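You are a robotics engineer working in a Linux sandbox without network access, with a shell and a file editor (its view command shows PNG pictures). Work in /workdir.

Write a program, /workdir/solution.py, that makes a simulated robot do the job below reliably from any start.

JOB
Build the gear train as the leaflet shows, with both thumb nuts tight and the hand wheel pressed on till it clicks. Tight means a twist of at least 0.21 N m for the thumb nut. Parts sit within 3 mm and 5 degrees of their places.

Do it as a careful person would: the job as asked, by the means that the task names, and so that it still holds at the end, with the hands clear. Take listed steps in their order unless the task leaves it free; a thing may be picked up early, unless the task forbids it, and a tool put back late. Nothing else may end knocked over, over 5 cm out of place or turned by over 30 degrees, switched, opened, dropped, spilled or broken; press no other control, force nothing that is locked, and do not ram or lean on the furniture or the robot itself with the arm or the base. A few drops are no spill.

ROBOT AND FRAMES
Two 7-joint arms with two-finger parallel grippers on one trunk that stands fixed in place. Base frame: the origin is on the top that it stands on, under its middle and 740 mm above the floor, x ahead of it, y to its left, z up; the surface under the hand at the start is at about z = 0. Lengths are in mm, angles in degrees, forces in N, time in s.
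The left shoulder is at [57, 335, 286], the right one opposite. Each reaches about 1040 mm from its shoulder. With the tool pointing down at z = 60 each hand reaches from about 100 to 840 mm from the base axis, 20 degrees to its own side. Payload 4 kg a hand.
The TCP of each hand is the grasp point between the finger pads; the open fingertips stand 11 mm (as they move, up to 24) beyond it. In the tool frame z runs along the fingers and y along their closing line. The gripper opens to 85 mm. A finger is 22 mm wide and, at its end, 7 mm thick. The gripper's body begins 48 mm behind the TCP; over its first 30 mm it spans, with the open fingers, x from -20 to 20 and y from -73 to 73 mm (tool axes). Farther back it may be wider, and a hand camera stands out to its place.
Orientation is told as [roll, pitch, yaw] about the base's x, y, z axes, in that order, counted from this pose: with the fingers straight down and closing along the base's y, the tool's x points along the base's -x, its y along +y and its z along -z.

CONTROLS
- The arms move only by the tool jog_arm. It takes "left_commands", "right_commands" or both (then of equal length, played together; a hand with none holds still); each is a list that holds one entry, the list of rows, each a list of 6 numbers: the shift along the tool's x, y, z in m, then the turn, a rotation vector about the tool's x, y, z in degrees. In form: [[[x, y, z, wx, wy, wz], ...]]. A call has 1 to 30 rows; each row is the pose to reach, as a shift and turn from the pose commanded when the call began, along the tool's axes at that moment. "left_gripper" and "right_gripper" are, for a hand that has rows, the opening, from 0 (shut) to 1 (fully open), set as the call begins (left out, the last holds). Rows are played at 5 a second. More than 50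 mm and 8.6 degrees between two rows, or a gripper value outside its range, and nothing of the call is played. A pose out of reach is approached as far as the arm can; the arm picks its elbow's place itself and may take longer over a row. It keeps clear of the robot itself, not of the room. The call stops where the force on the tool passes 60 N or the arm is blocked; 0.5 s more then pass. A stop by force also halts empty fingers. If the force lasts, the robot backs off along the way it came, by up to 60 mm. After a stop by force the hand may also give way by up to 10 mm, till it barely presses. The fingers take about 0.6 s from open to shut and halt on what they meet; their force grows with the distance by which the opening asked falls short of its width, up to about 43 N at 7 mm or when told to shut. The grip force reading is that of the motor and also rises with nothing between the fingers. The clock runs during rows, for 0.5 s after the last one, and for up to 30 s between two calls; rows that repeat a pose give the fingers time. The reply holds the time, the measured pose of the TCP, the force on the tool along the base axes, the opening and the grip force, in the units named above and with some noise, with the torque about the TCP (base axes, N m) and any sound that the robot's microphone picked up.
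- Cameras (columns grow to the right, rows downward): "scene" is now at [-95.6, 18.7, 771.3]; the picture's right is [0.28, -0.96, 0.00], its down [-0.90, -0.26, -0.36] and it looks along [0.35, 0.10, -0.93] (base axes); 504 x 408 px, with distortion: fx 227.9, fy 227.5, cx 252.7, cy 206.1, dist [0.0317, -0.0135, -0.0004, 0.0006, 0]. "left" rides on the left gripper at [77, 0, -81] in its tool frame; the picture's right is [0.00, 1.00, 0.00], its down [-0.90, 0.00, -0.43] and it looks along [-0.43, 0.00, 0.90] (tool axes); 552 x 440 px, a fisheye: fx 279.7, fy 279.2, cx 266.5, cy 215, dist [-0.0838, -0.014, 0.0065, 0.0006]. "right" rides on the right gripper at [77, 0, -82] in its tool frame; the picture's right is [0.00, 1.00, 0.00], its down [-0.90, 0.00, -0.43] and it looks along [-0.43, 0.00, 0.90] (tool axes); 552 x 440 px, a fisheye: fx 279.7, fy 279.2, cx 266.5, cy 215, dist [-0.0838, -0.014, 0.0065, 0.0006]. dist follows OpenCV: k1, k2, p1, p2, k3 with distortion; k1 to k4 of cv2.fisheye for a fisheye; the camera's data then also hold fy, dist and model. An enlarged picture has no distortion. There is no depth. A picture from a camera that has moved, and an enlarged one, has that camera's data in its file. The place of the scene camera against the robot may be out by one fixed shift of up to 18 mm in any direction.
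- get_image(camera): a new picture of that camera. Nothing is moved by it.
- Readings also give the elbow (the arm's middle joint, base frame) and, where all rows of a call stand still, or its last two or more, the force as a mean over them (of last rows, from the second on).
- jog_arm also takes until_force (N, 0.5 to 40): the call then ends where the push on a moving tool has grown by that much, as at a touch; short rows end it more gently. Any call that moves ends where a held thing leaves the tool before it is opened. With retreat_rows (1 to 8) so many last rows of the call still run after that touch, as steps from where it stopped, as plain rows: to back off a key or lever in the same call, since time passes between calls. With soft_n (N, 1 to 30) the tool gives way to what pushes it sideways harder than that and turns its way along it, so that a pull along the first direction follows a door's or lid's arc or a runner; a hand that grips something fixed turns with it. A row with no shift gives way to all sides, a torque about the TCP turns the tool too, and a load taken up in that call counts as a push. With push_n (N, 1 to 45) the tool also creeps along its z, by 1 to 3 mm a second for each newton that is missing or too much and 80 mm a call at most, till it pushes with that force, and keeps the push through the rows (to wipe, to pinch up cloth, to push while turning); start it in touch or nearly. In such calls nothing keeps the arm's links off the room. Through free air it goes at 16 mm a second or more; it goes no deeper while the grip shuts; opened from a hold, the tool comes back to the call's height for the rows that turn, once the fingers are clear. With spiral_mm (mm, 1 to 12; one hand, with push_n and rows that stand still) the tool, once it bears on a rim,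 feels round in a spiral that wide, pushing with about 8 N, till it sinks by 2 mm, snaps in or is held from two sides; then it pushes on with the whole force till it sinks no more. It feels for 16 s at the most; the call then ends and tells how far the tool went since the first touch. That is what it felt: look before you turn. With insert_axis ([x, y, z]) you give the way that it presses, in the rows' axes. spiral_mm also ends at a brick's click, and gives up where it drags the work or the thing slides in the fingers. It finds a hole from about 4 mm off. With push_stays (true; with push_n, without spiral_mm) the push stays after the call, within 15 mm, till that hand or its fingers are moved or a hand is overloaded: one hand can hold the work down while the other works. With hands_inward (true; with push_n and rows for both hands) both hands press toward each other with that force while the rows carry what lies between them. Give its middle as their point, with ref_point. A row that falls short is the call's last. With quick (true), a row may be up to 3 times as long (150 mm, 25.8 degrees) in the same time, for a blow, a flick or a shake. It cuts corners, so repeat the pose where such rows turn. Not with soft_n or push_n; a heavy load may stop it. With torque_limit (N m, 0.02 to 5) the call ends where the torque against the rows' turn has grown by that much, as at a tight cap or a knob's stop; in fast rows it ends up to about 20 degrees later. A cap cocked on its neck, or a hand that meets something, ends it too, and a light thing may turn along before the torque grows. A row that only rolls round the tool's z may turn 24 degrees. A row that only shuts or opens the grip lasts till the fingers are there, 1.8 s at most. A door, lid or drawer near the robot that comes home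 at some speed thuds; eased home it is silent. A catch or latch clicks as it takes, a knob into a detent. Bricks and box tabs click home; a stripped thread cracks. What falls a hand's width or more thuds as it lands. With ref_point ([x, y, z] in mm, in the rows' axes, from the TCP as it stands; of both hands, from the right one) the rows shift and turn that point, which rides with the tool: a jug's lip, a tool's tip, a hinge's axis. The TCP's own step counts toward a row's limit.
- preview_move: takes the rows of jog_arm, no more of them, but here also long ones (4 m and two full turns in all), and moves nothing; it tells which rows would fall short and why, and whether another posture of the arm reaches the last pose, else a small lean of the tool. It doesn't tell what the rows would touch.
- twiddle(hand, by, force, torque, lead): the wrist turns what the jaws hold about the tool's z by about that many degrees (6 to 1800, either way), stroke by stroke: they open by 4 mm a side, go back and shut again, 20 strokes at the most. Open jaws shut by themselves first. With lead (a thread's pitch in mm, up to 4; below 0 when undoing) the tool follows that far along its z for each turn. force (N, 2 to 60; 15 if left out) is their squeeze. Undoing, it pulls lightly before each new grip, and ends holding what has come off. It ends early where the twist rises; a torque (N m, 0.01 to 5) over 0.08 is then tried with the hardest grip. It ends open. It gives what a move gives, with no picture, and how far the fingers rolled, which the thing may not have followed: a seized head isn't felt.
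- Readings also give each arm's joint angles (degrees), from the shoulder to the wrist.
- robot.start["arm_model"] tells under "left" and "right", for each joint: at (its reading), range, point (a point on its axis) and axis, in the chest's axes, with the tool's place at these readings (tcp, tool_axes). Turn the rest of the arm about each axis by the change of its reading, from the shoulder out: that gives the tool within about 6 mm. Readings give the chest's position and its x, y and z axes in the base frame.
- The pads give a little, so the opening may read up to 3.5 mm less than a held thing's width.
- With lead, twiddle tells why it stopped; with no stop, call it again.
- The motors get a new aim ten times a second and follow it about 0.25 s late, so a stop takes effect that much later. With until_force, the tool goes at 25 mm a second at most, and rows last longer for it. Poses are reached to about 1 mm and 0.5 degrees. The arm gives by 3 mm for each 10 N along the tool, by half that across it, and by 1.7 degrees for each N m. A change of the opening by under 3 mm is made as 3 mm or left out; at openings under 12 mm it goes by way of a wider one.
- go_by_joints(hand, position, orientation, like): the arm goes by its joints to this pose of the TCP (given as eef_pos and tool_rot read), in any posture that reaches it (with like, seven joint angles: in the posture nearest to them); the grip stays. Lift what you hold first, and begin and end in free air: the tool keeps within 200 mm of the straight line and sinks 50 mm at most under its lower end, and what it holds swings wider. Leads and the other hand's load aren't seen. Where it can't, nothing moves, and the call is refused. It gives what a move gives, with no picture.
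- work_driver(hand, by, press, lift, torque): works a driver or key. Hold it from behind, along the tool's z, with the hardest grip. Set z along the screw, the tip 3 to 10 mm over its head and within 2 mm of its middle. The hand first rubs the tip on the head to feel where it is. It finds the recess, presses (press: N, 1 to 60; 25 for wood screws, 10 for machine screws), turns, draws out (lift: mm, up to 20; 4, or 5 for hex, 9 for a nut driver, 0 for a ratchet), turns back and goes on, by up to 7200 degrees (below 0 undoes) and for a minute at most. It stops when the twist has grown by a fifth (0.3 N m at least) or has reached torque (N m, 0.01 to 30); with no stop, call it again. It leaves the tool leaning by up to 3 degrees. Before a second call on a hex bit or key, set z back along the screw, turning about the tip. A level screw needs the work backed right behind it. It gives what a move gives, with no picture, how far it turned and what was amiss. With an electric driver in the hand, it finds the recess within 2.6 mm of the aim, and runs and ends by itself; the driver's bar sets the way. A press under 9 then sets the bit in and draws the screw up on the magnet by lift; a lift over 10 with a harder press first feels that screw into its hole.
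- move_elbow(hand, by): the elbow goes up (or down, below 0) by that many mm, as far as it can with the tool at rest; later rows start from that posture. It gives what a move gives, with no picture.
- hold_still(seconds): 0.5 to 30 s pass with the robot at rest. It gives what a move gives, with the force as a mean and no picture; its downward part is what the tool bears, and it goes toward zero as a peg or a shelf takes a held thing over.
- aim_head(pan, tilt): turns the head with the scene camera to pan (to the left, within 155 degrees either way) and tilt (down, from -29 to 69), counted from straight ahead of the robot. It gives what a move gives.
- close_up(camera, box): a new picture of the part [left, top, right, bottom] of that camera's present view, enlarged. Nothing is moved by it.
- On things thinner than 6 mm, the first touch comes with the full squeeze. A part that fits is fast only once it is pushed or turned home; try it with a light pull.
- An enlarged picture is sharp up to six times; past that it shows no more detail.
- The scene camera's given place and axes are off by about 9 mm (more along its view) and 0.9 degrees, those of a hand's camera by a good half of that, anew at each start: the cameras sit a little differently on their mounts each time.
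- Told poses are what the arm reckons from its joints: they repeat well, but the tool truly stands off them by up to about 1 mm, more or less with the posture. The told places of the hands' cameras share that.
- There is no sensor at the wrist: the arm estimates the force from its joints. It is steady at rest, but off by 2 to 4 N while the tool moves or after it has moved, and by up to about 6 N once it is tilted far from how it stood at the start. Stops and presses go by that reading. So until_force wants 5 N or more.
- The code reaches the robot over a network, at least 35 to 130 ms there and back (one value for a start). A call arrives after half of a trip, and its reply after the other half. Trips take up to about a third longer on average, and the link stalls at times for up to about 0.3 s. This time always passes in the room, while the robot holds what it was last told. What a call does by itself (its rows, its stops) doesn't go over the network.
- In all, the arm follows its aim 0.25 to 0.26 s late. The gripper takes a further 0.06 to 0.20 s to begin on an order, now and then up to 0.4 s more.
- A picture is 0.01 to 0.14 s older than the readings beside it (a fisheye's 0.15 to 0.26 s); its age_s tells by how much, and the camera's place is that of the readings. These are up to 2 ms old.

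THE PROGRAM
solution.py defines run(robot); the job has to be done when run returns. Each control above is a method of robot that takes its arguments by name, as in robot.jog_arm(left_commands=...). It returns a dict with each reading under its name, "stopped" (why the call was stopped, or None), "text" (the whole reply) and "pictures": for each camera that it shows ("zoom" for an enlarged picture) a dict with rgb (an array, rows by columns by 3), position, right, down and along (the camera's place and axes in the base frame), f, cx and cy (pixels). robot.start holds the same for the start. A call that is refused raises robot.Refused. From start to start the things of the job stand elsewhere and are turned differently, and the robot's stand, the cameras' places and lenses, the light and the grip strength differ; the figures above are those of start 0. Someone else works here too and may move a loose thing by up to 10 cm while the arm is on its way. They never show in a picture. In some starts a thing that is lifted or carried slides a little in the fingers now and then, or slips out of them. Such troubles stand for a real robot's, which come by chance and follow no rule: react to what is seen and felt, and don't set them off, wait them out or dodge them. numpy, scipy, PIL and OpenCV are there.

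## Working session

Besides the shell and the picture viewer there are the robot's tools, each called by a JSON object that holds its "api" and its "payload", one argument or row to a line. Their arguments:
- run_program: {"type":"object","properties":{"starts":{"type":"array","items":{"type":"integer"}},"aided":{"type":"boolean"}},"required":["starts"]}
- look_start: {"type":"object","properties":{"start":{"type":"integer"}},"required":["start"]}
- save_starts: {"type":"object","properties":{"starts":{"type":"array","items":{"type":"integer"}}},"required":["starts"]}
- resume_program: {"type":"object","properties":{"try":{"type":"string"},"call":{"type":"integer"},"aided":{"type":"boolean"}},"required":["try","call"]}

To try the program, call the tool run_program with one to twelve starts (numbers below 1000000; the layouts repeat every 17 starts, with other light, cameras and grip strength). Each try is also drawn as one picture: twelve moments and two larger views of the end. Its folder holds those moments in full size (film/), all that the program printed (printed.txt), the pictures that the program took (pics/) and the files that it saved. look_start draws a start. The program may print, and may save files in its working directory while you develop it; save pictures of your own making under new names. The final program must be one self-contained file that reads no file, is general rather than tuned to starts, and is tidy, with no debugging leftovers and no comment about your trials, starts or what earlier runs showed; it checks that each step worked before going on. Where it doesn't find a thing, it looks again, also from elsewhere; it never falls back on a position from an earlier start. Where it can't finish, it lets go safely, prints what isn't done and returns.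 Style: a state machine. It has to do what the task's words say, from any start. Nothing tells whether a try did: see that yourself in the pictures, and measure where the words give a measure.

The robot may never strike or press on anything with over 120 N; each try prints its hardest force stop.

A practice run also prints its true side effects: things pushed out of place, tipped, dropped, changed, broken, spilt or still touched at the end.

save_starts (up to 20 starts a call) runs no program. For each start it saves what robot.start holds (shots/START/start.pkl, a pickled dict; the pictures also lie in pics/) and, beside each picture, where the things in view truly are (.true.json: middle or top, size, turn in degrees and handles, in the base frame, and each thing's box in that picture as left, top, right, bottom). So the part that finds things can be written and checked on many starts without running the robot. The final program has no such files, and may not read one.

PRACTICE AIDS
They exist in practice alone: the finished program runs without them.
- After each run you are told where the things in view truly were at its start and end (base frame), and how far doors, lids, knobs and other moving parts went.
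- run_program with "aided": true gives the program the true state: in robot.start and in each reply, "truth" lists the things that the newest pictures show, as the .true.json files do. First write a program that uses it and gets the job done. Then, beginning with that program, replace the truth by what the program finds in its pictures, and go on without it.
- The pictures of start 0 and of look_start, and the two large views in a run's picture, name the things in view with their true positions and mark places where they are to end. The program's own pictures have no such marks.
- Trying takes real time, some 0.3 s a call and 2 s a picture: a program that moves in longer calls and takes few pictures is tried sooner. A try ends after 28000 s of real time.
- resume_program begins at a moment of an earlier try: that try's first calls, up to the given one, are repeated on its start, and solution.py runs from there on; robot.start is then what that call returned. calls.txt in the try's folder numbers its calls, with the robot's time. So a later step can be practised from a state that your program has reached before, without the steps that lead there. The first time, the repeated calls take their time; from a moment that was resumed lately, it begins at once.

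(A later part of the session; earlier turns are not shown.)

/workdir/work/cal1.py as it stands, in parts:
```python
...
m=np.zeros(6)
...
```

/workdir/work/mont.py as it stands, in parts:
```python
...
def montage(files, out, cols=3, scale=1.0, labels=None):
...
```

```bash
cd /workdir; cat work/dev.py; cat work/e7.py; cat work/vis.py
```

```text
import numpy as np, cv2, pickle, math
from scipy.spatial.transform import Rotation as Ro
np.set_printoptions(precision=2,suppress=True,linewidth=200)
R0=np.diag([-1.,1,-1])
def rot(rpy): return Ro.from_euler('xyz',rpy,degrees=True).as_matrix()@R0
def rpy(R): return Ro.from_matrix(R@R0).as_euler('xyz',degrees=True)
def proj(p, X):
    d=np.array(X,float)-p['position']; x,y,z=d@p['right'],d@p['down'],d@p['along']
    if p.get('model')=='fisheye':
        r=np.hypot(x,y); th=np.arctan2(r,z); k=p['dist']
        td=th*(1+k[0]*th**2+k[1]*th**4+k[2]*th**6+k[3]*th**8)
        return p['cx']+p['f']*td*x/r, p['cy']+p['fy']*td*y/r
    return p['cx']+p['f']*x/z, p['cy']+p['f']*y/z
class Dev:
    def __init__(s,robot): s.r=robot; s.last=robot.start; s.log=[]
    def pose(s,h): return np.array(s.last[h+'_eef_pos']), rot(s.last[h+'_tool_rot'])
    def call(s,name,**k):
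        r=getattr(s.r,name)(**k)
        if 'left_eef_pos' in r: s.last=r
        if r.get('stopped'): print(name,'STOPPED',r['stopped'])
        return r
    def rows(s,h,P,R,step=40,n=None):
        p,Rc=s.pose(h); d=Rc.T@(np.array(P,float)-p); w=Ro.from_matrix(Rc.T@R).as_rotvec(degrees=True)
        n=n or int(max(1,np.ceil(np.linalg.norm(d)/step),np.ceil(np.linalg.norm(w)/8)))
        return [list(map(float,np.r_[d/1000,w]*(i+1)/n)) for i in range(n)]
    def move(s,h,P,R=None,step=40,grip=None,hold=1,**k):
        R=s.pose(h)[1] if R is None else R
        rows=s.rows(h,P,R,step)
        if len(rows)>29:
            k2={h+'_commands':[rows[:25]]}; s.call('jog_arm',**k2); return s.move(h,P,R,step,grip,hold,**k)
        rows+= [rows[-1]]*hold
        k[h+'_commands']=[rows]
        if grip is not None: k[h+'_gripper']=grip
        return s.call('jog_arm',**k)
    def grip(s,h,g,n=5): return s.call('jog_arm',**{h+'_commands':[[[0]*6]*n],h+'_gripper':g})
    def pic(s,h,tag=''):
        p=s.r.get_image(camera=h)['pictures'][h]; s.log.append((tag,h,p,s.last)); s.lastpic=p; return p
    def told(s,h):
        P,R=s.pose(h); p=dict(s.r.start['pictures'][h])
        p['position']=P+R@np.array([76.5,0.4,-81]); p['right']=R@[0,1,0]; p['along']=R@[-.43,0,.903]; p['down']=R@[-.903,0,-.43]
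        return p
    def zoom(s,h,X,half,tag=''):
        u,v=proj(s.told(h),X)
        r=s.r.close_up(camera=h,box=[int(u-half),int(v-half),int(u+half),int(v+half)])
        p=r['pictures']['zoom']; s.log.append((tag,h,p,s.last)); return p
    def save(s): pickle.dump([(a,b,c,{k:v for k,v in d.items() if k!='pictures'}) for a,b,c,d in s.log],open('log.pkl','wb'))
    def show(s,h,tag=''):
        l=s.last; print(tag,l['time'],l[h+'_eef_pos'],l[h+'_tool_rot'],'F',l[h+'_wrist_force'],'T',l[h+'_wrist_torque'],'w',l[h+'_gripper_width'],l[h+'_grasp_force'],l[h+'_joint angles'])
    def extra(s,r):
        return [x for x in r['text'].split('\n') if not x.startswith(('left_','right_','chest','head pan','time'))]
SH={'left':np.array([60,330.]),'right':np.array([60,-330.])}
def wrap(a): return (a+180)%360-180
def az(h,P): return math.degrees(math.atan2(P[1]-SH[h][1],P[0]-SH[h][0]))
def Rphi(phi,tilt=0):
    return Ro.from_euler('z',phi+180,degrees=True).as_matrix()@Ro.from_euler('y',tilt,degrees=True).as_matrix()@R0
def goto(s,h,P,phi,tilt=0,grip=None):
    p,R=s.pose(h); P=np.array(P,float)
    j7=s.last[h+'_joint angles'][6]*(1 if h=='right' else -1)
    phi0=math.degrees(math.atan2(R[1,1],R[0,1]))+90
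    t0=-math.degrees(math.asin(np.clip(R[2,0],-1,1)))*-1
    psi0=j7+wrap(phi0-az(h,p)-j7); psi1=wrap(phi-az(h,P))
    a0=az(h,p); a1=a0+wrap(az(h,P)-a0)
    turn=(a1+psi1)-(a0+psi0)
    n=int(max(1,np.ceil(np.linalg.norm(P-p)/35),np.ceil(np.hypot(turn,tilt-t0)/7.5)))
    poses=[(p+(P-p)*(i+1)/n,Rphi(phi0+turn*(i+1)/n,t0+(tilt-t0)*(i+1)/n)) for i in range(n)]
    poses+=[poses[-1]]
    for k in range(0,len(poses),20):
        p,R=s.pose(h)
        rows=[list(map(float,np.r_[R.T@(a-p)/1000,Ro.from_matrix(R.T@b).as_rotvec(degrees=True)])) for a,b in poses[k:k+20]]
        kw={h+'_commands':[rows]}
        if grip is not None: kw[h+'_gripper']=grip
        r=s.call('jog_arm',**kw)
    return r
Dev.goto=goto
def tip(w): return 24-57.15+math.sqrt(57.15**2-(w/2-6)**2)
KIND={'red gear':(15,14,40),'yellow gear':(15,22,40),'green gear':(15,21.5,30),'short spacer':(15,1.8,10),'blue pinion':(12,42,64),'long pillar':(18,15,43),'bearing bridge':(26,-3,6),'thumb nut':(28,2.5,15),'hand wheel':(35,6,22)}
STEPS=[('red gear',-54,12,63),('yellow gear',-18,12,63),('short spacer',18,33,63),('green gear',18,22,63),('blue pinion',54,12,46),('long pillar',-98,10,73),('long pillar',98,10,73),('bearing bridge',0,53,76),('thumb nut',-98,68,73),('thumb nut',98,68,73),('hand wheel',54,62,76)]
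def run(robot):
    d=Dev(robot); T={}
    def truth(r=None):
        return (r or d.last).get('truth',[])
    def near(name,X,r=None):
        c=[t for t in truth(r) if t['name']==name]
        return min(c,key=lambda t:np.linalg.norm(np.array(t['centre'])-X)) if c else None
    st={}
    def rel(h,name,tag):
        p,R=d.pose(h); t=near(name,p)
        if t is None: print('   ',tag,'none'); return
        v=R.T@(np.array(t['centre'])-p)
        if tag in('up','carried','above') and np.linalg.norm(v-st['v'])<1.8 and t['tilt']<3: return
        st['v']=v
        if tag in ('hover','down','shut','open'): return
        print('  ','!!' if tag in('up','carried','above') else '',tag,'t',d.last['time'],'z',p[2],'w',d.last[h+'_gripper_width'],v.round(1),'tilt',t['tilt'],'yaw',t['yaw'],t['foot_top_z'],[x[:70] for x in d.extra(d.last) if 'allow' not in x and 'stopped in' not in x])
    def fine(h,P,phi):
        for i in range(3):
            d.move(h,P,Rphi(phi),hold=1)
            if np.linalg.norm(d.pose(h)[0]-P)<0.4: break
    def park(h):
        p=d.pose(h)[0]; s=1 if h=='left' else -1
        d.move(h,[p[0],p[1],max(p[2],330)]); d.goto(h,[380,s*420,340],s*30)
    park('left'); park('right')
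    r=robot.get_image(camera='scene'); things=truth(r)
    b=[t for t in things if t['name']=='bearing bridge'][0]; a=math.radians(b['yaw'])
    e1=np.array([math.cos(a),math.sin(a),0]); e2=np.array([-e1[1],e1[0],0]); C=np.array([*b['centre'][:2],0])-85*e2
    used=[]; cur=None
    for name,s,zb,ztop in STEPS:
        S=C+s*e1
        t=min([t for t in things if t['name']==name and t['centre'] not in used],key=lambda t:np.linalg.norm(np.array(t['centre'])-S)); used.append(t['centre'])
        X=np.array(t['centre'],float); w,tz,H=KIND[name]
        def score(h): return max(abs(np.linalg.norm(X[:2]-SH[h])-470),abs(np.linalg.norm(S[:2]-SH[h])-470))-(40 if h==cur else 0)
        h=min(SH,key=score)
        if cur and cur!=h: park(cur)
        cur=h
        phiS=min([b['yaw'],b['yaw']+180],key=lambda f:abs(wrap(f-az(h,S))))
        def clear(f):
            u=np.array([math.cos(math.radians(f+90)),math.sin(math.radians(f+90)),0])
            return min(min(np.linalg.norm((X+k*u-o['centre'])[:2])-(26 if 'gear' in o['name'] else 15) for k in(-30,30)) for o in things if o['centre'] not in used)
        phi=phiS if 'bridge' in name else math.degrees(math.atan2(X[1],X[0])) if np.linalg.norm(X[:2])<150 else min([az(h,X)+k for k in range(-90,91,30)],key=lambda f:abs(wrap(f-phiS))/10-min(clear(f),25))
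        print(name,h,X,phi,phiS)
        d.goto(h,[X[0],X[1],175],phi,grip=min(1,(w+20)/85)); r=robot.get_image(camera=h); t=near(name,X,r)
        if t is None: t=near(name,X,robot.get_image(camera='scene'))
        if t is None: t=dict(centre=X,foot_top_z=[0,0]); print('unseen')
        if np.linalg.norm(np.array(t['centre'])-X)>2: print('MOVED',X,t); X=np.array(t['centre'],float); d.goto(h,[X[0],X[1],175],phi)
        z0=t['foot_top_z'][0]; zt=z0+tz+tip(w)
        fine(h,[X[0],X[1],zt+H-tz+8],phi); rel(h,name,'hover')
        d.move(h,[X[0],X[1],zt],Rphi(phi),until_force=10); rel(h,name,'down')
        d.grip(h,0,4); rel(h,name,'shut'); print('    held',st['v'].round(1),d.last[h+'_grasp_force'])
        d.move(h,[X[0],X[1],zt+20]); rel(h,name,'up')
        off=tz+tip(w)
        d.move(h,[X[0],X[1],95+off]); rel(h,name,'up')
        d.goto(h,[S[0],S[1],95+off],phiS); rel(h,name,'carried')
        fine(h,[S[0],S[1],ztop+4+off],phiS); rel(h,name,'above')
        if '!!' : d.zoom(h,d.pose(h)[0]-[0,0,25],70,name)
        if d.last[h+'_gripper_width']<5: print('LOST',near(name,S,robot.get_image(camera='scene'))); d.pic(h); d.call('hold_still',seconds=3); print(near(name,S)); d.grip(h,0.5); d.move(h,[S[0],S[1],170]); continue
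        d.move(h,[S[0],S[1],zb-1.5+off],Rphi(phiS),step=4,until_force=9); rel(h,name,'in')
        if 'nut' in name and False:
            for i in range(4):
                r=d.call('twiddle',hand=h,by=1800,force=15,torque=0.28,lead=1.25); rel(h,name,'twiddle')
                if 'torque' in str(r['stopped']) or 'twist' in ' '.join(d.extra(r)): break
        elif 'wheel' in name:
            d.call('jog_arm',**{h+'_commands':[[[0]*6]*12]},push_n=30); rel(h,name,'pressed')
        else:
          for k in range(4):
            z=d.pose(h)[0][2]-off
            if z<zb+1.5: break
            if z>zb+11 or 'bridge' in name: d.call('jog_arm',**{h+'_commands':[[[0]*6]*5]},push_n=10,spiral_mm=3); rel(h,name,'spiral')
            else:
                d.call('jog_arm',**{h+'_commands':[[[0,0,0,0,0,a*(-1)**k] for a in (3,6,9,12,15,18,21,24,24)]]},push_n=5)
                p=d.pose(h)[0]; d.move(h,[p[0],p[1],zb-1.5+off],step=4,until_force=9); rel(h,name,'turned')
        d.grip(h,(w+14)/85,3); rel(h,name,'open')
        p=d.pose(h)[0]; d.move(h,[p[0],p[1],130]); rel(h,name,'left')
    d.save()
import numpy as np, cv2, pickle, math
from scipy.spatial.transform import Rotation as Ro
from scipy.optimize import least_squares
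np.set_printoptions(precision=2,suppress=True,linewidth=200)
class View:
    def __init__(s,p,mount=np.zeros(6)):
        s.p=p; s.rgb=p['rgb']; s.f=p['f']; s.fy=p.get('fy',p['f']); s.c=np.array([p['cx'],p['cy']]); s.model=p.get('model'); s.dist=p.get('dist')
        A=np.array([p['right'],p['down'],p['along']],float); U,_,Vt=np.linalg.svd(A); s.A0=U@Vt; s.C0=np.array(p['position'],float); s.set(mount)
    def set(s,m):
        s.C=s.C0+s.A0.T@m[:3]; s.A=Ro.from_rotvec(m[3:],degrees=True).as_matrix().T@s.A0; return s
    def project(s,X):
        q=(np.asarray(X,float)-s.C)@s.A.T; x,y,z=q[...,0],q[...,1],q[...,2]
        if s.model=='fisheye':
            r=np.hypot(x,y)+1e-9; t=np.arctan2(r,z); k=s.dist; g=t*(1+k[0]*t**2+k[1]*t**4+k[2]*t**6+k[3]*t**8)/r; x,y=x*g,y*g
        else: x,y=x/z,y/z
        return np.stack([x*s.f,y*s.fy],-1)+s.c
    def ray(s,uv):
        q=(np.asarray(uv,float)-s.c)/[s.f,s.fy]; d=np.concatenate([q,np.ones(q.shape[:-1]+(1,))],-1)@s.A; return d
    def plane(s,uv,z):
        d=s.ray(uv); return s.C+d*((z-s.C[2])/d[...,2])[...,None]
    def top(s,c,half,z,sc=4):
        xs=np.arange(-half[0],half[0],1/sc); ys=np.arange(-half[1],half[1],1/sc)
        X,Y=np.meshgrid(xs,ys); P=np.stack([c[0]+X,c[1]+Y,np.full_like(X,z)],-1); uv=s.project(P).astype(np.float32)
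        return cv2.remap(s.rgb,uv[...,0],uv[...,1],cv2.INTER_LINEAR),P
from scipy.ndimage import gaussian_filter1d
def trace(v,feat,X,N,reach,n=41,sig=1.0):
    t=np.linspace(-reach,reach,n); uv=v.project(X[:,None]+t[None,:,None]*N[:,None]).astype(np.float32)
    h,w=feat.shape; ok=((uv>1)&(uv<[w-2,h-2])).all((1,2))
    prof=cv2.remap(feat.astype(np.float32),uv[...,0],uv[...,1],cv2.INTER_LINEAR)
    px=np.linalg.norm(uv[:,-1]-uv[:,0],axis=1).mean()/(n-1)
    g=gaussian_filter1d(prof,max(sig/px,0.7),axis=1,order=1,mode='nearest')/px
    k=np.clip(g.argmax(1),1,n-2); i=np.arange(len(X)); a,b,c=g[i,k-1],g[i,k],g[i,k+1]
    ok&=(b>=a)&(b>=c); d=0.5*(a-c)/np.minimum(a-2*b+c,-1e-9); tt=t[k]+np.clip(d,-1,1)*(t[1]-t[0])
    return v.project(X+tt[:,None]*N),b,ok
def warm(rgb):
    f=cv2.GaussianBlur(rgb.astype(np.float32),(0,0),0.7); return (f[...,0]-f[...,2])/(f.sum(2)+20)
```

```bash
cd /workdir; for s in 13 29; do echo == $s; cut -c1-200 runs/010_start$s/printed.txt | head -45; done; ls runs/010_start29 runs/010_start29/pics | head -60
```

```text
== 13
red gear left [413. 397.  20.] 40.74700078943465 45.0
    held [-0.   0.  18.2] 40.8
    in t 33.9 z 50.2 w 14.4 [ 0.2  0.5 18.2] tilt 0 yaw -107.0 [12.0, 52.0] []
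    left t 37.1 z 128.6 w 29.1 [-0.8  0.8 96.6] tilt 0 yaw -107.0 [12.0, 52.0] []
yellow gear left [524. 175.  20.] 41.528014479254615 45.0
    held [-0.4  0.1 26.2] 40.9
    in t 57.1 z 65.8 w 14.7 [-0.8 -0.1 25.8] tilt 0 yaw -131.0 [19.0, 60.0] []
    turned t 60.6 z 65.7 w 14.7 [-0.8  0.2 25.7] tilt 1 yaw -155.0 [19.0, 60.0] []
    turned t 64.1 z 65.7 w 14.7 [-0.8 -0.  25.7] tilt 1 yaw -131.0 [19.0, 60.0] []
    turned t 67.6 z 65.7 w 14.7 [-0.7  0.2 25.7] tilt 1 yaw -155.0 [19.0, 60.0] []
    turned t 71.1 z 65.7 w 14.7 [-0.8  0.1 25.7] tilt 1 yaw -131.0 [19.0, 60.0] []
    left t 73.7 z 129.6 w 28.8 [-1.4  0.5 89.6] tilt 1 yaw -131.0 [19.0, 60.0] []
short spacer left [497. 238.   5.] 48.11134196037202 45.0
    held [-0.6  0.3 20.6] 40.6
    in t 92.7 z 57.4 w 14.7 [-0.8 -0.1 20.4] tilt 0 yaw -11.0 [32.0, 42.0] []
    left t 95.5 z 129.9 w 29.7 [  0.4   1.1 112.9] tilt 0 yaw -11.0 [12.0, 22.0] []
green gear left [425. 261.  15.] 49.2950691103406 45.0
    held [ 0.8 -0.2 30.6] 40.6
    in t 110.9 z 107.0 w 14.7 [ 0.  -0.1 31. ] tilt 2 yaw 131.0 [60.0, 92.0] []
    spiral t 115.9 z 82.6 w 14.7 [ 0.5  0.1 30.6] tilt 1 yaw 131.0 [36.0, 68.0] ['the left tool went since the first touch: [-1.0, -1.0, -9.1]']
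    spiral t 126.0 z 82.7 w 14.7 [ 0.5  0.1 30.7] tilt 0 yaw 129.0 [37.0, 67.0] ['the left tool went since the first touch: [-0.1, 0.5, 0.2]']
    spiral t 141.8 z 67.6 w 14.7 [ 0.7 -0.1 30.6] tilt 0 yaw 128.0 [22.0, 52.0] ['the left tool went since the first touch: [0.3, -0.2, -15.0]']
    left t 144.4 z 130.3 w 28.8 [-1.1  0.1 93.3] tilt 0 yaw 128.0 [22.0, 52.0] []
blue pinion left [ 107. -203.   32.] -144.96068619083326 -135.0
    held [ 14.   -3.7 128.4] 32.9
   !! carried t 159.8 z 160.4 w 0.0 [314.3 -95.9 127.6] tilt 0 yaw -163.0 [0.0, 64.0] []
   !! above t 162.9 z 116.4 w 0.0 [315.6 -92.6  82.9] tilt 0 yaw -163.0 [0.0, 64.0] []
LOST {'name': 'blue pinion', 'centre': [107.0, -203.0, 32.0], 'size': [28.0, 27.0, 64.0], 'yaw': -163.0, 'tilt': 0, 'foot_top_z': [0.0, 64.0]}
{'name': 'blue pinion', 'centre': [107.0, -203.0, 32.0], 'size': [28.0, 27.0, 64.0], 'yaw': -163.0, 'tilt': 0, 'foot_top_z': [0.0, 64.0]}
long pillar left [267. -60.  21.] 27.957987129216313 45.0
    held [-0.2 -0.2 17.6] 40.7
    in t 192.8 z 97.2 w 18.0 [-0.2  0.1 17.2] tilt 0 yaw 48.0 [59.0, 102.0] []
    spiral t 202.2 z 48.6 w 18.0 [ 0.  -0.6 17.6] tilt 0 yaw 48.0 [10.0, 53.0] ['the left tool went since the first touch: [-0.4, -0.8, 0.0]']
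    left t 204.9 z 130.1 w 31.5 [-0.3 -0.7 99.1] tilt 0 yaw 48.0 [10.0, 53.0] []
long pillar left [ 144. -152.   21.] -140.1141279974967 -135.0
    held [ 0.  -0.4 18. ] 40.6
    in t 228.2 z 97.8 w 16.8 [ 0.1 -0.1 17.8] tilt 0 yaw -113.0 [59.0, 102.0] []
    spiral t 240.4 z 49.2 w 16.8 [-0.2  0.  17.2] tilt 0 yaw -113.0 [10.0, 53.0] ['the left tool went since the first touch: [-0.5, 0.3, 0.0]']
    left t 243.2 z 130.1 w 31.5 [-0.5  0.7 99.1] tilt 0 yaw -113.0 [10.0, 53.0] []
bearing bridge right [361.  64.  19.] 45.0 45.0
    held [ 19.7 -76.3 239.1] 21.9
   !! up t 261.9 z 256.7 w 36.3 [ 13.2 -64.6 241.5] tilt 0 yaw -136.0 [16.0, 22.0] ['stops so far: 5, the hardest at 88 N']
   !! up t 263.0 z 255.7 w 13.2 [  1.6 -48.2 240.4] tilt 0 yaw -136.0 [16.0, 22.0] ['stops so far: 6, the hardest at 88 N']
   !! carried t 264.1 z 255.8 w 3.3 [  3.  -33.8 236.6] tilt 0 yaw -136.0 [16.0, 22.0] ['stops so far: 7, the hardest at 90 N']
   !! above t 267.3 z 239.4 w 6.0 [  3.7 -10.2 227. ] tilt 0 yaw -139.0 [16.0, 22.0] ['stops so far: 10, the hardest at 96 N']
== 29
red gear left [421. 345.  20.] 32.37934237360122 45.0
    held [ 0.7 -0.1 18.2] 47.9
    in t 32.6 z 50.1 w 15.0 [ 0.2  0.2 18.1] tilt 0 yaw -36.0 [12.0, 52.0] []
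    left t 35.3 z 130.1 w 29.6 [-1.4 -0.8 98.1] tilt 0 yaw -36.0 [12.0, 52.0] []
yellow gear left [459. 427.  20.] 43.663978431863185 45.0
    held [82.5 35.  26.2] 38.4
   !! up t 46.1 z 65.8 w 0.0 [82.7 34.2 45.8] tilt 0 yaw 173.0 [0.0, 40.0] []
   !! up t 47.2 z 141.0 w 0.0 [ 83.   34.6 121.1] tilt 0 yaw 173.0 [0.0, 40.0] []
   !! carried t 50.0 z 141.4 w 0.0 [390.6 -65.4 120. ] tilt 0 yaw 173.0 [0.0, 40.0] []
   !! above t 51.9 z 112.9 w 0.0 [389.9 -65.3  94.3] tilt 0 yaw 173.0 [0.0, 40.0] []
LOST {'name': 'yellow gear', 'centre': [543.0, 459.0, 20.0], 'size': [52.0, 52.0, 40.0], 'yaw': 173.0, 'tilt': 0, 'foot_top_z': [0.0, 40.0]}
{'name': 'yellow gear', 'centre': [543.0, 459.0, 20.0], 'size': [52.0, 52.0, 40.0], 'yaw': 173.0, 'tilt': 0, 'foot_top_z': [0.0, 40.0]}
short spacer left [423. 266.   5.] 50.00102472143173 45.0
    held [-0.2  0.4 21. ] 47.9
    in t 77.0 z 57.3 w 15.0 [-0.2  0.3 20.3] tilt 0 yaw 130.0 [32.0, 42.0] []
    left t 79.8 z 130.5 w 28.9 [  0.1   0.  113.5] tilt 0 yaw 123.0 [12.0, 22.0] []
green gear right [258. 262.  15.] 41.50700076177091 45.0
    held [-0.7 -0.7 30.7] 47.9
    in t 106.2 z 67.5 w 13.9 [-0.4 -0.3 30.5] tilt 1 yaw 117.0 [22.0, 52.0] []
    left t 109.2 z 128.7 w 28.9 [-0.1 -0.1 91.7] tilt 0 yaw 116.0 [22.0, 52.0] []
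blue pinion right [187. 177.  32.] 45.937169165298315 45.0
    held [-0.4 -0.8 34.8] 48.0
    in t 126.3 z 78.6 w 11.6 [-0.1 -0.9 34.6] tilt 0 yaw -11.0 [12.0, 76.0] []
    left t 129.2 z 128.3 w 26.5 [-0.7 -0.7 84.3] tilt 0 yaw -10.0 [12.0, 76.0] []
long pillar right [366. -14.  21.] 45.92107465855061 45.0
    held [ 0.  -0.3 17.8] 48.1
    in t 145.8 z 110.4 w 16.7 [-0.8 -0.5 17.4] tilt 0 yaw -68.0 [72.0, 115.0] []
    spiral t 148.6 z 97.4 w 16.7 [-0.1 -1.2 17.4] tilt 0 yaw -68.0 [59.0, 102.0] ['the right tool went since the first touch: [-0.3, -0.5, -12.3]']
    spiral t 157.8 z 48.6 w 16.7 [-0.3 -0.7 17.6] tilt 0 yaw -68.0 [10.0, 53.0] ['the right tool went since the first touch: [0.6, -0.6, -49.0]']
    left t 160.7 z 130.3 w 31.6 [-1.6 -0.6 99.3] tilt 0 yaw -68.0 [10.0, 53.0] []
long pillar right [102. 121.  21.] 54.67959616540995 45.0
    held [-0.4 -0.2 18.4] 47.6
    in t 178.6 z 98.4 w 18.0 [-0.1 -0.3 18.4] tilt 0 yaw -6.0 [59.0, 102.0] []
    spiral t 184.7 z 49.5 w 18.0 [ 0.2 -0.4 18.5] tilt 0 yaw -6.0 [10.0, 53.0] ['the right tool went since the first touch: [0.7, -0.6, -49.0]']
    left t 187.4 z 130.0 w 31.6 [-0.6 -0.1 99. ] tilt 0 yaw -6.0 [10.0, 53.0] []
bearing bridge right [361.  64.  19.] 45.0 45.0
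    held [ 0.4 -0.5 17.8] 48.1
    in t 202.7 z 76.6 w 25.8 [-0.4 -1.2 17.6] tilt 2 yaw -135.0 [53.0, 65.0] []
    spiral t 213.1 z 73.3 w 25.8 [ 0.5 -0.3 17.3] tilt 1 yaw -135.0 [53.0, 59.0] ['the right tool went since the first touch: [1.2, -1.3, -3.4]']
    left t 215.7 z 130.7 w 40.5 [ 0.4  0.7 74.7] tilt 0 yaw -135.0 [53.0, 59.0] []
thumb nut right [432.  49.   8.] 45.53403307895209 45.0
    held [ 0.5  0.2 17.5] 47.8
    in t 232.7 z 96.8 w 26.9 [ 0.5 -0.3 17.8] tilt 1 yaw 46.0 [71.0, 87.0] []
    turned t 236.0 z 91.2 w 26.9 [ 0.2 -0.4 17.2] tilt 0 yaw 21.0 [66.0, 81.0] []
    left t 238.8 z 129.7 w 42.5 [-0.   0.3 55.7] tilt 0 yaw 21.0 [66.0, 81.0] []
runs/010_start29:
calls.txt
film
film.png
log.pkl
pics
printed.txt
solution.py

runs/010_start29/pics:
000_left.json
000_left.png
000_right.json
000_right.png
000_scene.json
000_scene.png
009_scene.json
009_scene.png
011_left.json
011_left.png
023_zoom.json
023_zoom.png
030_left.json
030_left.png
043_zoom.json
043_zoom.png
044_scene.json
044_scene.png
045_left.json
045_left.png
051_left.json
051_left.png
065_zoom.json
065_zoom.png
076_right.json
076_right.png
088_zoom.json
088_zoom.png
094_right.json
094_right.png
107_zoom.json
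107_zoom.png
113_right.json
113_right.png
126_zoom.json
126_zoom.png
134_right.json
134_right.png
146_zoom.json
146_zoom.png
154_right.json
154_right.png
165_zoom.json
165_zoom.png
172_right.json
172_right.png
185_zoom.json
185_zoom.png
193_right.json
193_right.png
```

View /workdir/start0/pics/000_scene.png

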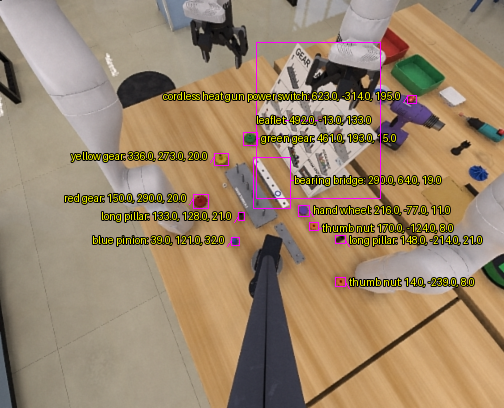

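```bash
cd /workdir
cat work/mont.py; ls shots/0 shots/0/pics; python3 - <<'E'
import json,glob
for s in range(17):
    T={}
    for f in sorted(glob.glob(f'/workdir/shots/{s}/pics/*.true.json')):
        j=json.load(open(f))
        L=j if isinstance(j,list) else j.get('things',j)
        for t in L:
            T[(t['name'],tuple(t.get('centre',t.get('top',[]))))]=t
    print(s,' '.join(f"{k[0].split()[0][:6]}{'' if k[0].split()[0] not in('long','short','thumb','hand') else ''}({int(k[1][0])},{int(k[1][1])}{','+str(int(t['yaw'])) if k[0] in('leaflet','bearing bridge') else ''})" for k,t in sorted(T.items()) if k[1]))
E
```

```text
import sys, cv2, numpy as np
def montage(files, out, cols=3, scale=1.0, labels=None):
    ims=[cv2.imread(f) if isinstance(f,str) else f for f in files]
    ims=[cv2.resize(i,None,fx=scale,fy=scale,interpolation=cv2.INTER_CUBIC if scale>1 else cv2.INTER_AREA) for i in ims]
    h=max(i.shape[0] for i in ims); w=max(i.shape[1] for i in ims)
    rows=(len(ims)+cols-1)//cols
    M=np.zeros((rows*h,cols*w,3),np.uint8)
    for k,i in enumerate(ims):
        i=i.copy()
        lab=labels[k] if labels else (files[k].split('/')[-1] if isinstance(files[k],str) else str(k))
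        cv2.putText(i,lab,(3,14),0,0.5,(0,0,0),3);cv2.putText(i,lab,(3,14),0,0.5,(255,255,255),1)
        M[(k//cols)*h:(k//cols)*h+i.shape[0],(k%cols)*w:(k%cols)*w+i.shape[1]]=i
    cv2.imwrite(out,M)
if __name__=='__main__':
    montage(sys.argv[4:],sys.argv[1],int(sys.argv[2]),float(sys.argv[3]))
shots/0:
pics
start.pkl

shots/0/pics:
000_left.json
000_left.png
000_left.true.json
000_right.json
000_right.png
000_right.true.json
000_scene.json
000_scene.png
000_scene.true.json
0 bearin(290,64,-135) blue(39,121) cordle(623,-314) green(461,193) hand(216,-77) leafle(492,-13,-136) long(133,128) long(148,-214) red(150,290) short(235,225) thumb(14,-239) thumb(170,-124) yellow(336,273)
1 bearin(361,64,-135) blue(376,-7) cordle(694,-314) green(424,358) hand(262,-93) leafle(504,-63,-135) long(135,141) long(167,-178) red(496,290) short(582,302) thumb(42,65) thumb(217,-140) yellow(187,225)
2 bearin(325,28,-135) blue(245,154) cordle(659,-350) green(157,196) hand(171,-191) leafle(465,-104,-133) long(89,-19) long(113,118) red(514,227) short(314,353) thumb(212,-99) thumb(308,-58) yellow(401,408)
3 bearin(310,200,-90) blue(373,96) green(227,460) hand(171,-153) leafle(510,215,-89) long(354,305) long(357,140) pliers(748,401) red(330,368) short(138,327) thumb(48,201) thumb(322,5) yellow(243,577)
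4 bearin(361,-134,-45) blue(181,-183) cordle(738,199) green(197,-17) hand(579,-322) leafle(501,6,-45) long(342,-377) long(518,-190) red(162,-274) short(26,-138) thumb(411,-451) thumb(451,-156) yellow(89,84)
5 bearin(361,-64,-45) blue(494,-470) cordle(779,251) cordle(738,270) green(180,93) hand(246,-221) leafle(540,28,-44) long(461,-84) long(526,-210) red(225,259) short(188,-6) thumb(289,-270) thumb(497,-135) yellow(111,8)
6 bearin(361,-134,-45) blue(419,-112) cordle(738,199) green(112,-138) hand(445,-514) leafle(501,6,-45) long(287,-352) long(502,-244) red(170,12) short(295,3) thumb(198,-261) thumb(376,-324) yellow(136,109)
7 bearin(361,64,-135) blue(2,-109) cordle(675,-355) cordle(694,-314) green(321,301) hand(209,-179) leafle(508,-68,-134) long(227,-84) long(381,2) red(462,255) short(576,302) thumb(111,112) thumb(233,228) yellow(167,189)
8 bearin(361,64,-135) blue(208,150) cordle(694,-314) green(164,104) hand(30,-206) leafle(506,-79,-136) long(26,-81) long(131,26) red(467,246) short(649,197) thumb(241,-138) thumb(290,-89) yellow(352,276)
9 bearin(290,-7,-135) blue(179,160) cordle(623,-385) green(477,246) hand(64,62) leafle(436,-129,-133) long(185,-149) long(272,-106) red(158,223) short(289,264) thumb(-3,-268) thumb(148,-239) yellow(384,184)
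10 bearin(361,64,-135) blue(136,41) cordle(694,-314) green(238,407) hand(199,-107) leafle(501,-77,-135) long(18,-114) long(437,53) red(502,298) short(498,159) thumb(87,-27) thumb(254,-81) yellow(233,219)
11 bearin(361,64,-135) blue(43,-180) green(313,367) hand(98,98) leafle(514,-68,-134) long(184,-25) long(258,217) red(122,182) short(400,30) thumb(263,-201) thumb(365,-15) yellow(198,262)
12 bearin(361,64,-135) blue(187,177) green(258,262) hand(113,-3) leafle(501,-77,-135) long(102,121) long(366,-14) red(421,345) short(423,266) thumb(283,-65) thumb(432,49) yellow(459,427)
13 bearin(361,64,-135) blue(107,-203) cordle(675,-355) cordle(694,-314) green(425,261) hand(196,163) leafle(417,-105,-137) long(144,-152) long(267,-60) red(413,397) short(497,238) thumb(123,34) thumb(226,-97) yellow(524,175)
14 bearin(361,64,-135) blue(77,104) green(451,285) hand(269,-77) leafle(494,-91,-134) long(105,-154) long(205,167) red(148,284) short(467,170) thumb(126,176) thumb(268,229) yellow(565,216)
15 bearin(361,64,-135) blue(66,-150) cordle(675,-355) cordle(694,-314) green(599,300) hand(372,-14) leafle(501,-77,-135) long(181,141) long(270,-132) red(486,226) short(296,254) thumb(113,32) thumb(250,-74) yellow(237,183)
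16 bearin(361,134,-135) blue(84,133) cordle(694,-243) green(499,444) hand(56,-108) leafle(485,-27,-136) long(187,-160) long(481,156) red(636,251) short(290,376) thumb(177,253) thumb(235,-35) yellow(438,333)
```

```bash
cd /workdir; python3 work/mont.py work/m.png 3 1.0 $(for s in 0 1 2 3 4 5 6 7 8; do echo shots/$s/pics/000_scene.png; done); python3 work/mont.py work/m1.png 3 1.0 $(for s in 9 10 11 12 13 14 15 16; do echo shots/$s/pics/000_scene.png; done); python3 - <<'E'
import pickle
for s in range(17):
    d=pickle.load(open(f'/workdir/shots/{s}/start.pkl','rb'))
    p=d['pictures']['scene']
    print(s,d['head pan, tilt'],[round(x) for x in p['position']],round(p['f']),d['left_eef_pos'],d['left_tool_rot'][2],d['right_eef_pos'],d['right_tool_rot'][2],d['chest position'])
print(d['arm_model']['right'])
print([k for k in d])
E
```

```text
0 [16.2, 68.8] [-96, 19, 771] 228 [469.2, 274.0, 318.2] -0.1 [373.2, -44.6, 353.0] -0.1 [-0.0, 0.1, 285.8]
1 [16.6, 62.7] [-86, 22, 779] 220 [449.4, 305.4, 342.8] -0.1 [372.1, -54.9, 331.2] 0.0 [-0.0, 0.0, 286.0]
2 [9.4, 63.7] [-85, 12, 778] 254 [490.2, 391.1, 279.9] 0.0 [374.7, -42.1, 323.7] -0.1 [0.0, -0.0, 285.7]
3 [28.1, 68.8] [-101, 32, 771] 196 [404.1, 475.0, 282.7] 0.0 [375.9, 16.4, 374.4] 0.0 [0.1, 0.0, 285.8]
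4 [-19.1, 67.5] [-94, -23, 773] 218 [459.8, -7.2, 376.2] -0.1 [435.0, -614.2, 270.8] 0.0 [-0.1, 0.1, 285.8]
5 [-6.7, 62.6] [-83, -9, 779] 226 [543.3, 10.3, 288.9] 0.0 [461.0, -425.0, 327.5] 0.0 [0.1, -0.1, 285.8]
6 [-19.5, 64.2] [-89, -25, 777] 202 [458.5, -35.6, 376.1] 0.0 [396.8, -542.3, 375.2] 0.0 [-0.1, 0.0, 285.8]
7 [-3.8, 66.8] [-90, -5, 774] 236 [412.6, 354.1, 304.9] 0.0 [456.0, -58.4, 284.1] 0.0 [-0.0, 0.2, 285.8]
8 [11.7, 60.9] [-81, 16, 782] 214 [441.0, 317.9, 344.0] 0.0 [373.6, -44.1, 305.6] -0.1 [0.1, 0.1, 285.7]
9 [-5.8, 65.5] [-88, -7, 775] 255 [450.3, 306.3, 346.8] 0.1 [373.4, -44.0, 292.6] 0.0 [0.1, 0.0, 286.0]
10 [18.6, 62.9] [-87, 25, 779] 239 [461.4, 408.1, 292.3] 0.0 [375.0, -31.0, 322.1] 0.0 [-0.1, 0.0, 285.8]
11 [12.7, 68.8] [-95, 15, 771] 237 [409.6, 475.1, 326.2] 0.0 [376.3, -13.2, 334.7] -0.2 [-0.1, -0.0, 285.7]
12 [33.1, 65.1] [-98, 40, 776] 206 [388.5, 381.6, 297.8] 0.3 [375.5, 23.0, 272.1] -0.1 [0.1, 0.0, 285.7]
13 [11.2, 68.8] [-94, 13, 771] 252 [440.0, 319.2, 344.3] 0.0 [450.7, -92.2, 298.9] -0.1 [-0.1, 0.1, 285.8]
14 [6.7, 62.8] [-83, 9, 779] 226 [439.0, 447.8, 330.2] 0.0 [376.6, 11.4, 309.1] -0.1 [-0.0, 0.1, 285.8]
15 [-3.5, 63.0] [-83, -5, 779] 219 [441.6, 317.4, 347.8] -0.2 [449.8, -94.5, 291.1] 0.0 [-0.1, 0.1, 285.7]
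16 [9.7, 63.1] [-84, 13, 778] 213 [407.9, 476.0, 369.8] -0.1 [375.1, 32.3, 291.3] 0.0 [0.0, 0.1, 285.8]
{'at': [48.87, 24.27, 0.06, 78.33, -0.03, 77.34, 131.15], 'range': [[-175.0, 175.0], [-126.0, 126.0], [-175.0, 175.0], [2.0, 145.0], [-175.0, 175.0], [-117.0, 117.0], [-175.0, 175.0]], 'point': [[60.0, -330.0, -128.3], [64.0, -333.5, 0.0], [125.7, -272.6, 191.8], [177.8, -203.3, 383.6], [307.0, -46.0, 338.2], [374.9, 31.9, 315.1], [374.9, 32.2, 147.6]], 'axis': [[0.0, 0.0, 1.0], [-0.7532, 0.6578, 0.0], [-0.2704, -0.3096, -0.9116], [-0.7526, 0.6585, -0.0004], [-0.6427, -0.7344, 0.218], [-0.7525, 0.6586, 0.0001], [-0.0007, -0.0009, 1.0]], 'slides': [False, False, False, False, False, False, False], 'tcp': [375.0, 32.3, 5.6], 'tool_axes': [[-1.0, 0.0006, -0.0007], [0.0006, 1.0, 0.0009], [0.0007, 0.0009, -1.0]]}
['stopped', 'text', 'time', 'left_eef_pos', 'left_tool_rot', 'left_wrist_force', 'left_wrist_torque', 'left_gripper_width', 'left_grasp_force', 'left_joint angles', 'left_elbow', 'right_eef_pos', 'right_tool_rot', 'right_wrist_force', 'right_wrist_torque', 'right_gripper_width', 'right_grasp_force', 'right_joint angles', 'right_elbow', 'chest position', 'chest axes', 'head pan, tilt', 'pictures', 'arm_model']
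```

View /workdir/work/m.png

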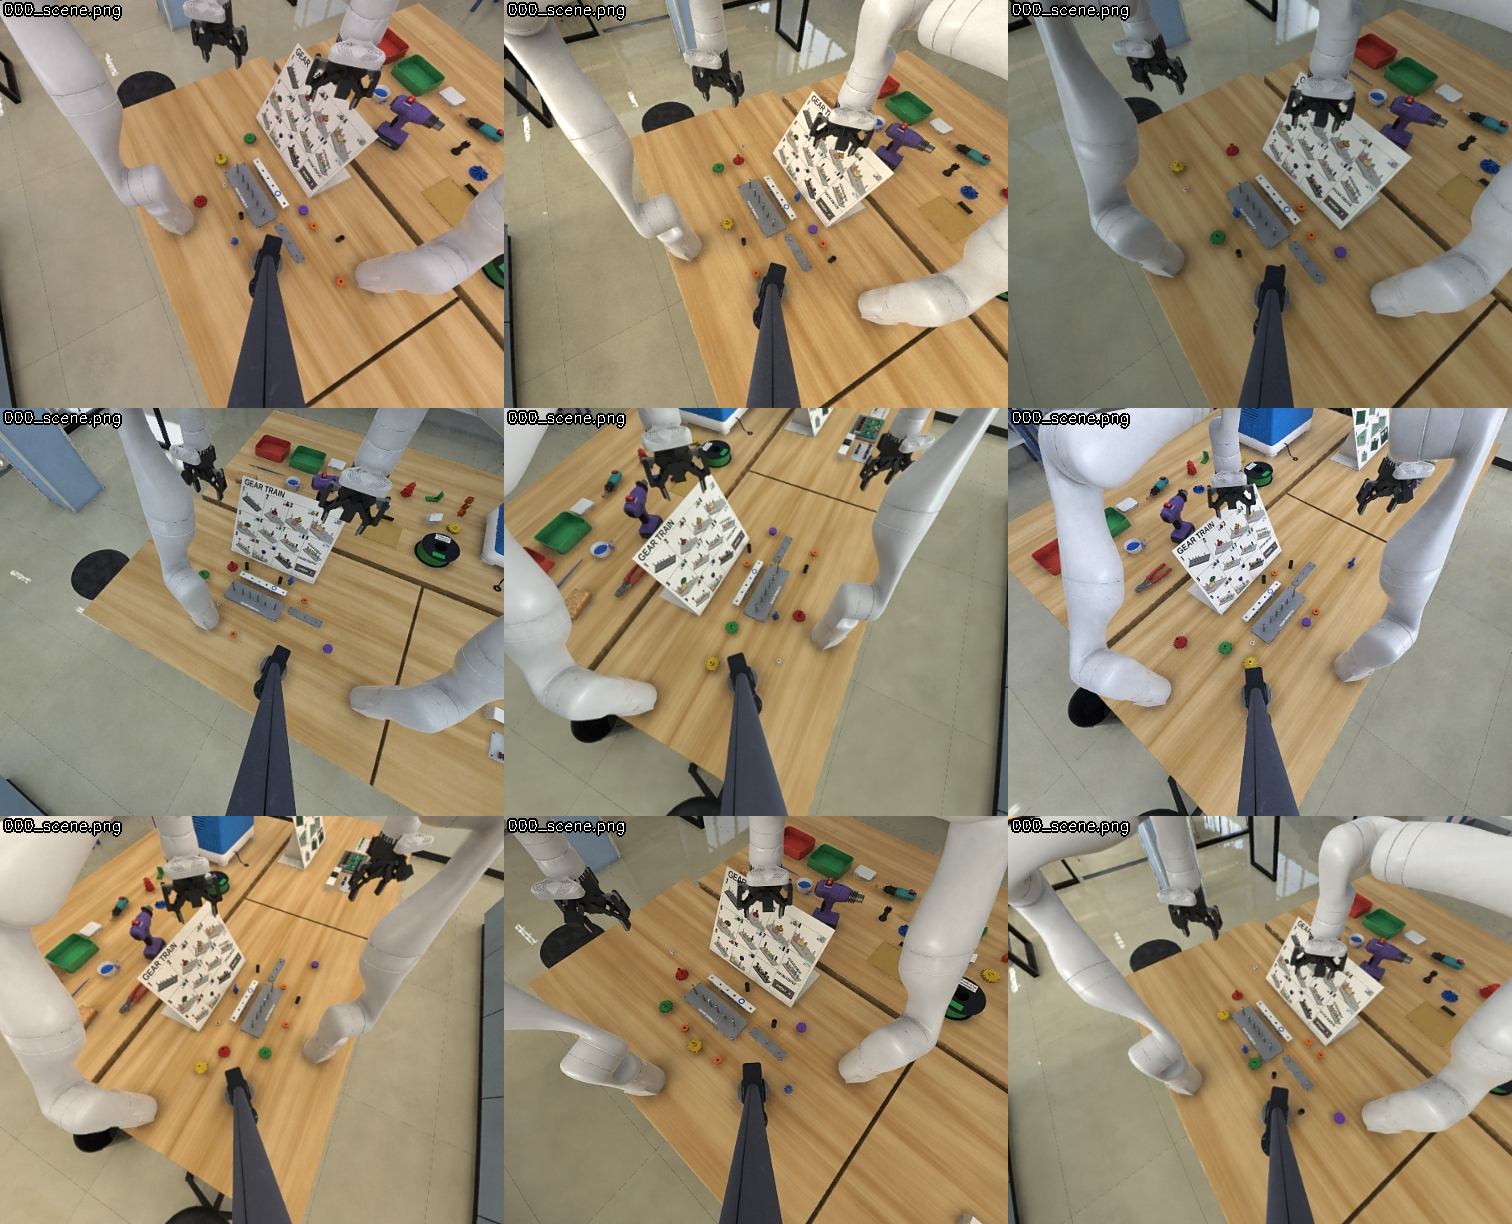

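View /workdir/work/m1.png

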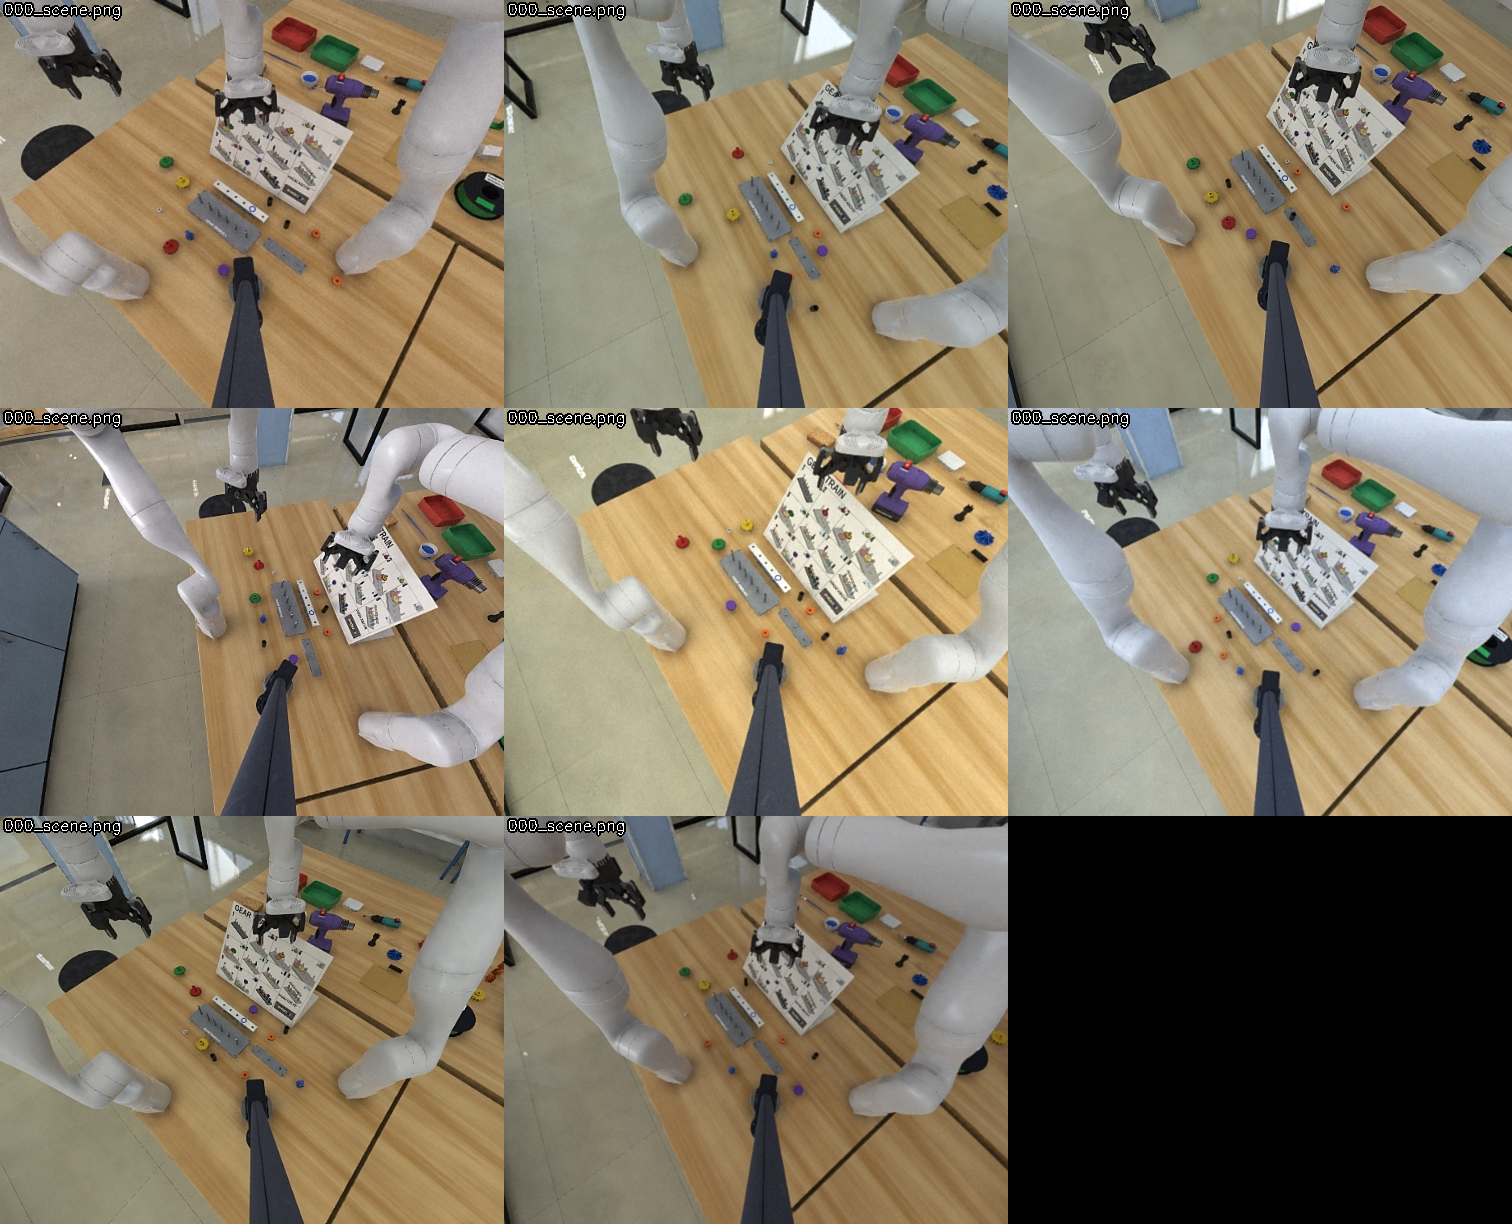

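```bash
cd /workdir; python3 - <<'E'
import pickle,sys,cv2,numpy as np
sys.path.insert(0,'work')
from mont import montage
L=pickle.load(open('runs/005_start3/log.pkl','rb'))
print([(i,l[0],l[2]['rgb'].shape[:2],round(l[2]['f'])) for i,l in enumerate(L)])
idx=list(range(0,len(L),max(1,len(L)//12)))[:12]
montage([L[i][2]['rgb'][...,::-1] for i in idx],'work/m.png',4,0.75,[f'{i} {L[i][0]}' for i in idx])
E
cat work/cal1.py
```

```text
[(0, 'cal', (440, 552), 280), (1, 'cal', (552, 552), 642), (2, 'cal', (552, 552), 647), (3, 'cal', (440, 552), 280), (4, 'cal', (552, 552), 694), (5, 'cal', (552, 552), 573), (6, 'cal', (440, 552), 280), (7, 'cal', (552, 552), 704), (8, 'cal', (552, 552), 530), (9, 'cal', (440, 552), 280), (10, 'cal', (552, 552), 655), (11, 'cal', (552, 552), 539), (12, 'cal', (440, 552), 280), (13, 'cal', (552, 552), 586), (14, 'cal', (552, 552), 578), (15, 'cal', (440, 552), 280), (16, 'cal', (552, 552), 534), (17, 'cal', (552, 552), 653), (18, 'pin', (552, 552), 974), (19, 'pin', (552, 552), 972), (20, 'pin', (552, 552), 1013), (21, 'pin', (552, 552), 854), (22, 'red', (552, 552), 1222), (23, 'pillar', (552, 552), 1219), (24, 'pinion', (552, 552), 1212), (25, 'nut', (552, 552), 1227), (26, 'spacer', (552, 552), 1033), (27, '', (440, 552), 280)]
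import sys; sys.path.insert(0,'work')
from vis import *
L=pickle.load(open('runs/005_start3/log.pkl','rb'))
V=[View(p) for t,h,p,l in L if p.get('model') is None]
m=np.zeros(6)
ys=np.array([-98,-18,18,54,98.])+200; pts=np.c_[np.full(5,310.),ys,np.full(5,22.)]
for it in range(3):
    obs=[]
    for i,v in enumerate(V):
        v.set(m)
        for j,X in enumerate(pts):
            im,P=v.top(X,(16,16) if it==0 else (12,12),22,6); g=im.astype(float)[...,0]
            if (im.sum(2)==0).any(): continue
            w=np.percentile(g,90); mask=(g<0.72*w).astype(np.uint8)
            n,lab,st,ce=cv2.connectedComponentsWithStats(mask)
            for k in range(1,n):
                x,y,ww,hh,a=st[k]
                if x>0 and y>0 and x+ww<g.shape[1] and y+hh<g.shape[0] and a>36*50 and abs(ww-hh)<8:
                    Q=P[lab==k].mean(0); obs.append((i,j,v.project(Q),2*np.sqrt(a/np.pi)/6))
    def res(x):
        r=[]
        for i,j,uv,_ in obs:
            X=np.r_[x[6+2*j:8+2*j],22]; r.append(V[i].set(x[:6]).plane(uv,22)[:2]-X[:2])
        return np.concatenate(r)
    s=least_squares(res,np.r_[m,pts[:,:2].ravel()]); m=s.x[:6]; pts[:,:2]=s.x[6:].reshape(5,2)
    print(len(obs),'mount',m,'rms',np.sqrt(np.mean(s.fun**2)))
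print(pts, np.diff(pts[:,1]))
r=s.fun.reshape(-1,2)
for i in range(12,len(V)): print(i,[ (o[1],r[k].round(2).tolist()) for k,o in enumerate(obs) if o[0]==i])
print([np.mean([o[3] for o in obs if o[1]==j]) for j in range(5)])
np.save('work/m3r.npy',m)
ims=[V[i].set(m).top((255,200),(85,140),6,3)[0] for i in (4,5,8,9)]
cv2.imwrite('work/m.png',np.hstack(ims[:3])[...,::-1])
```

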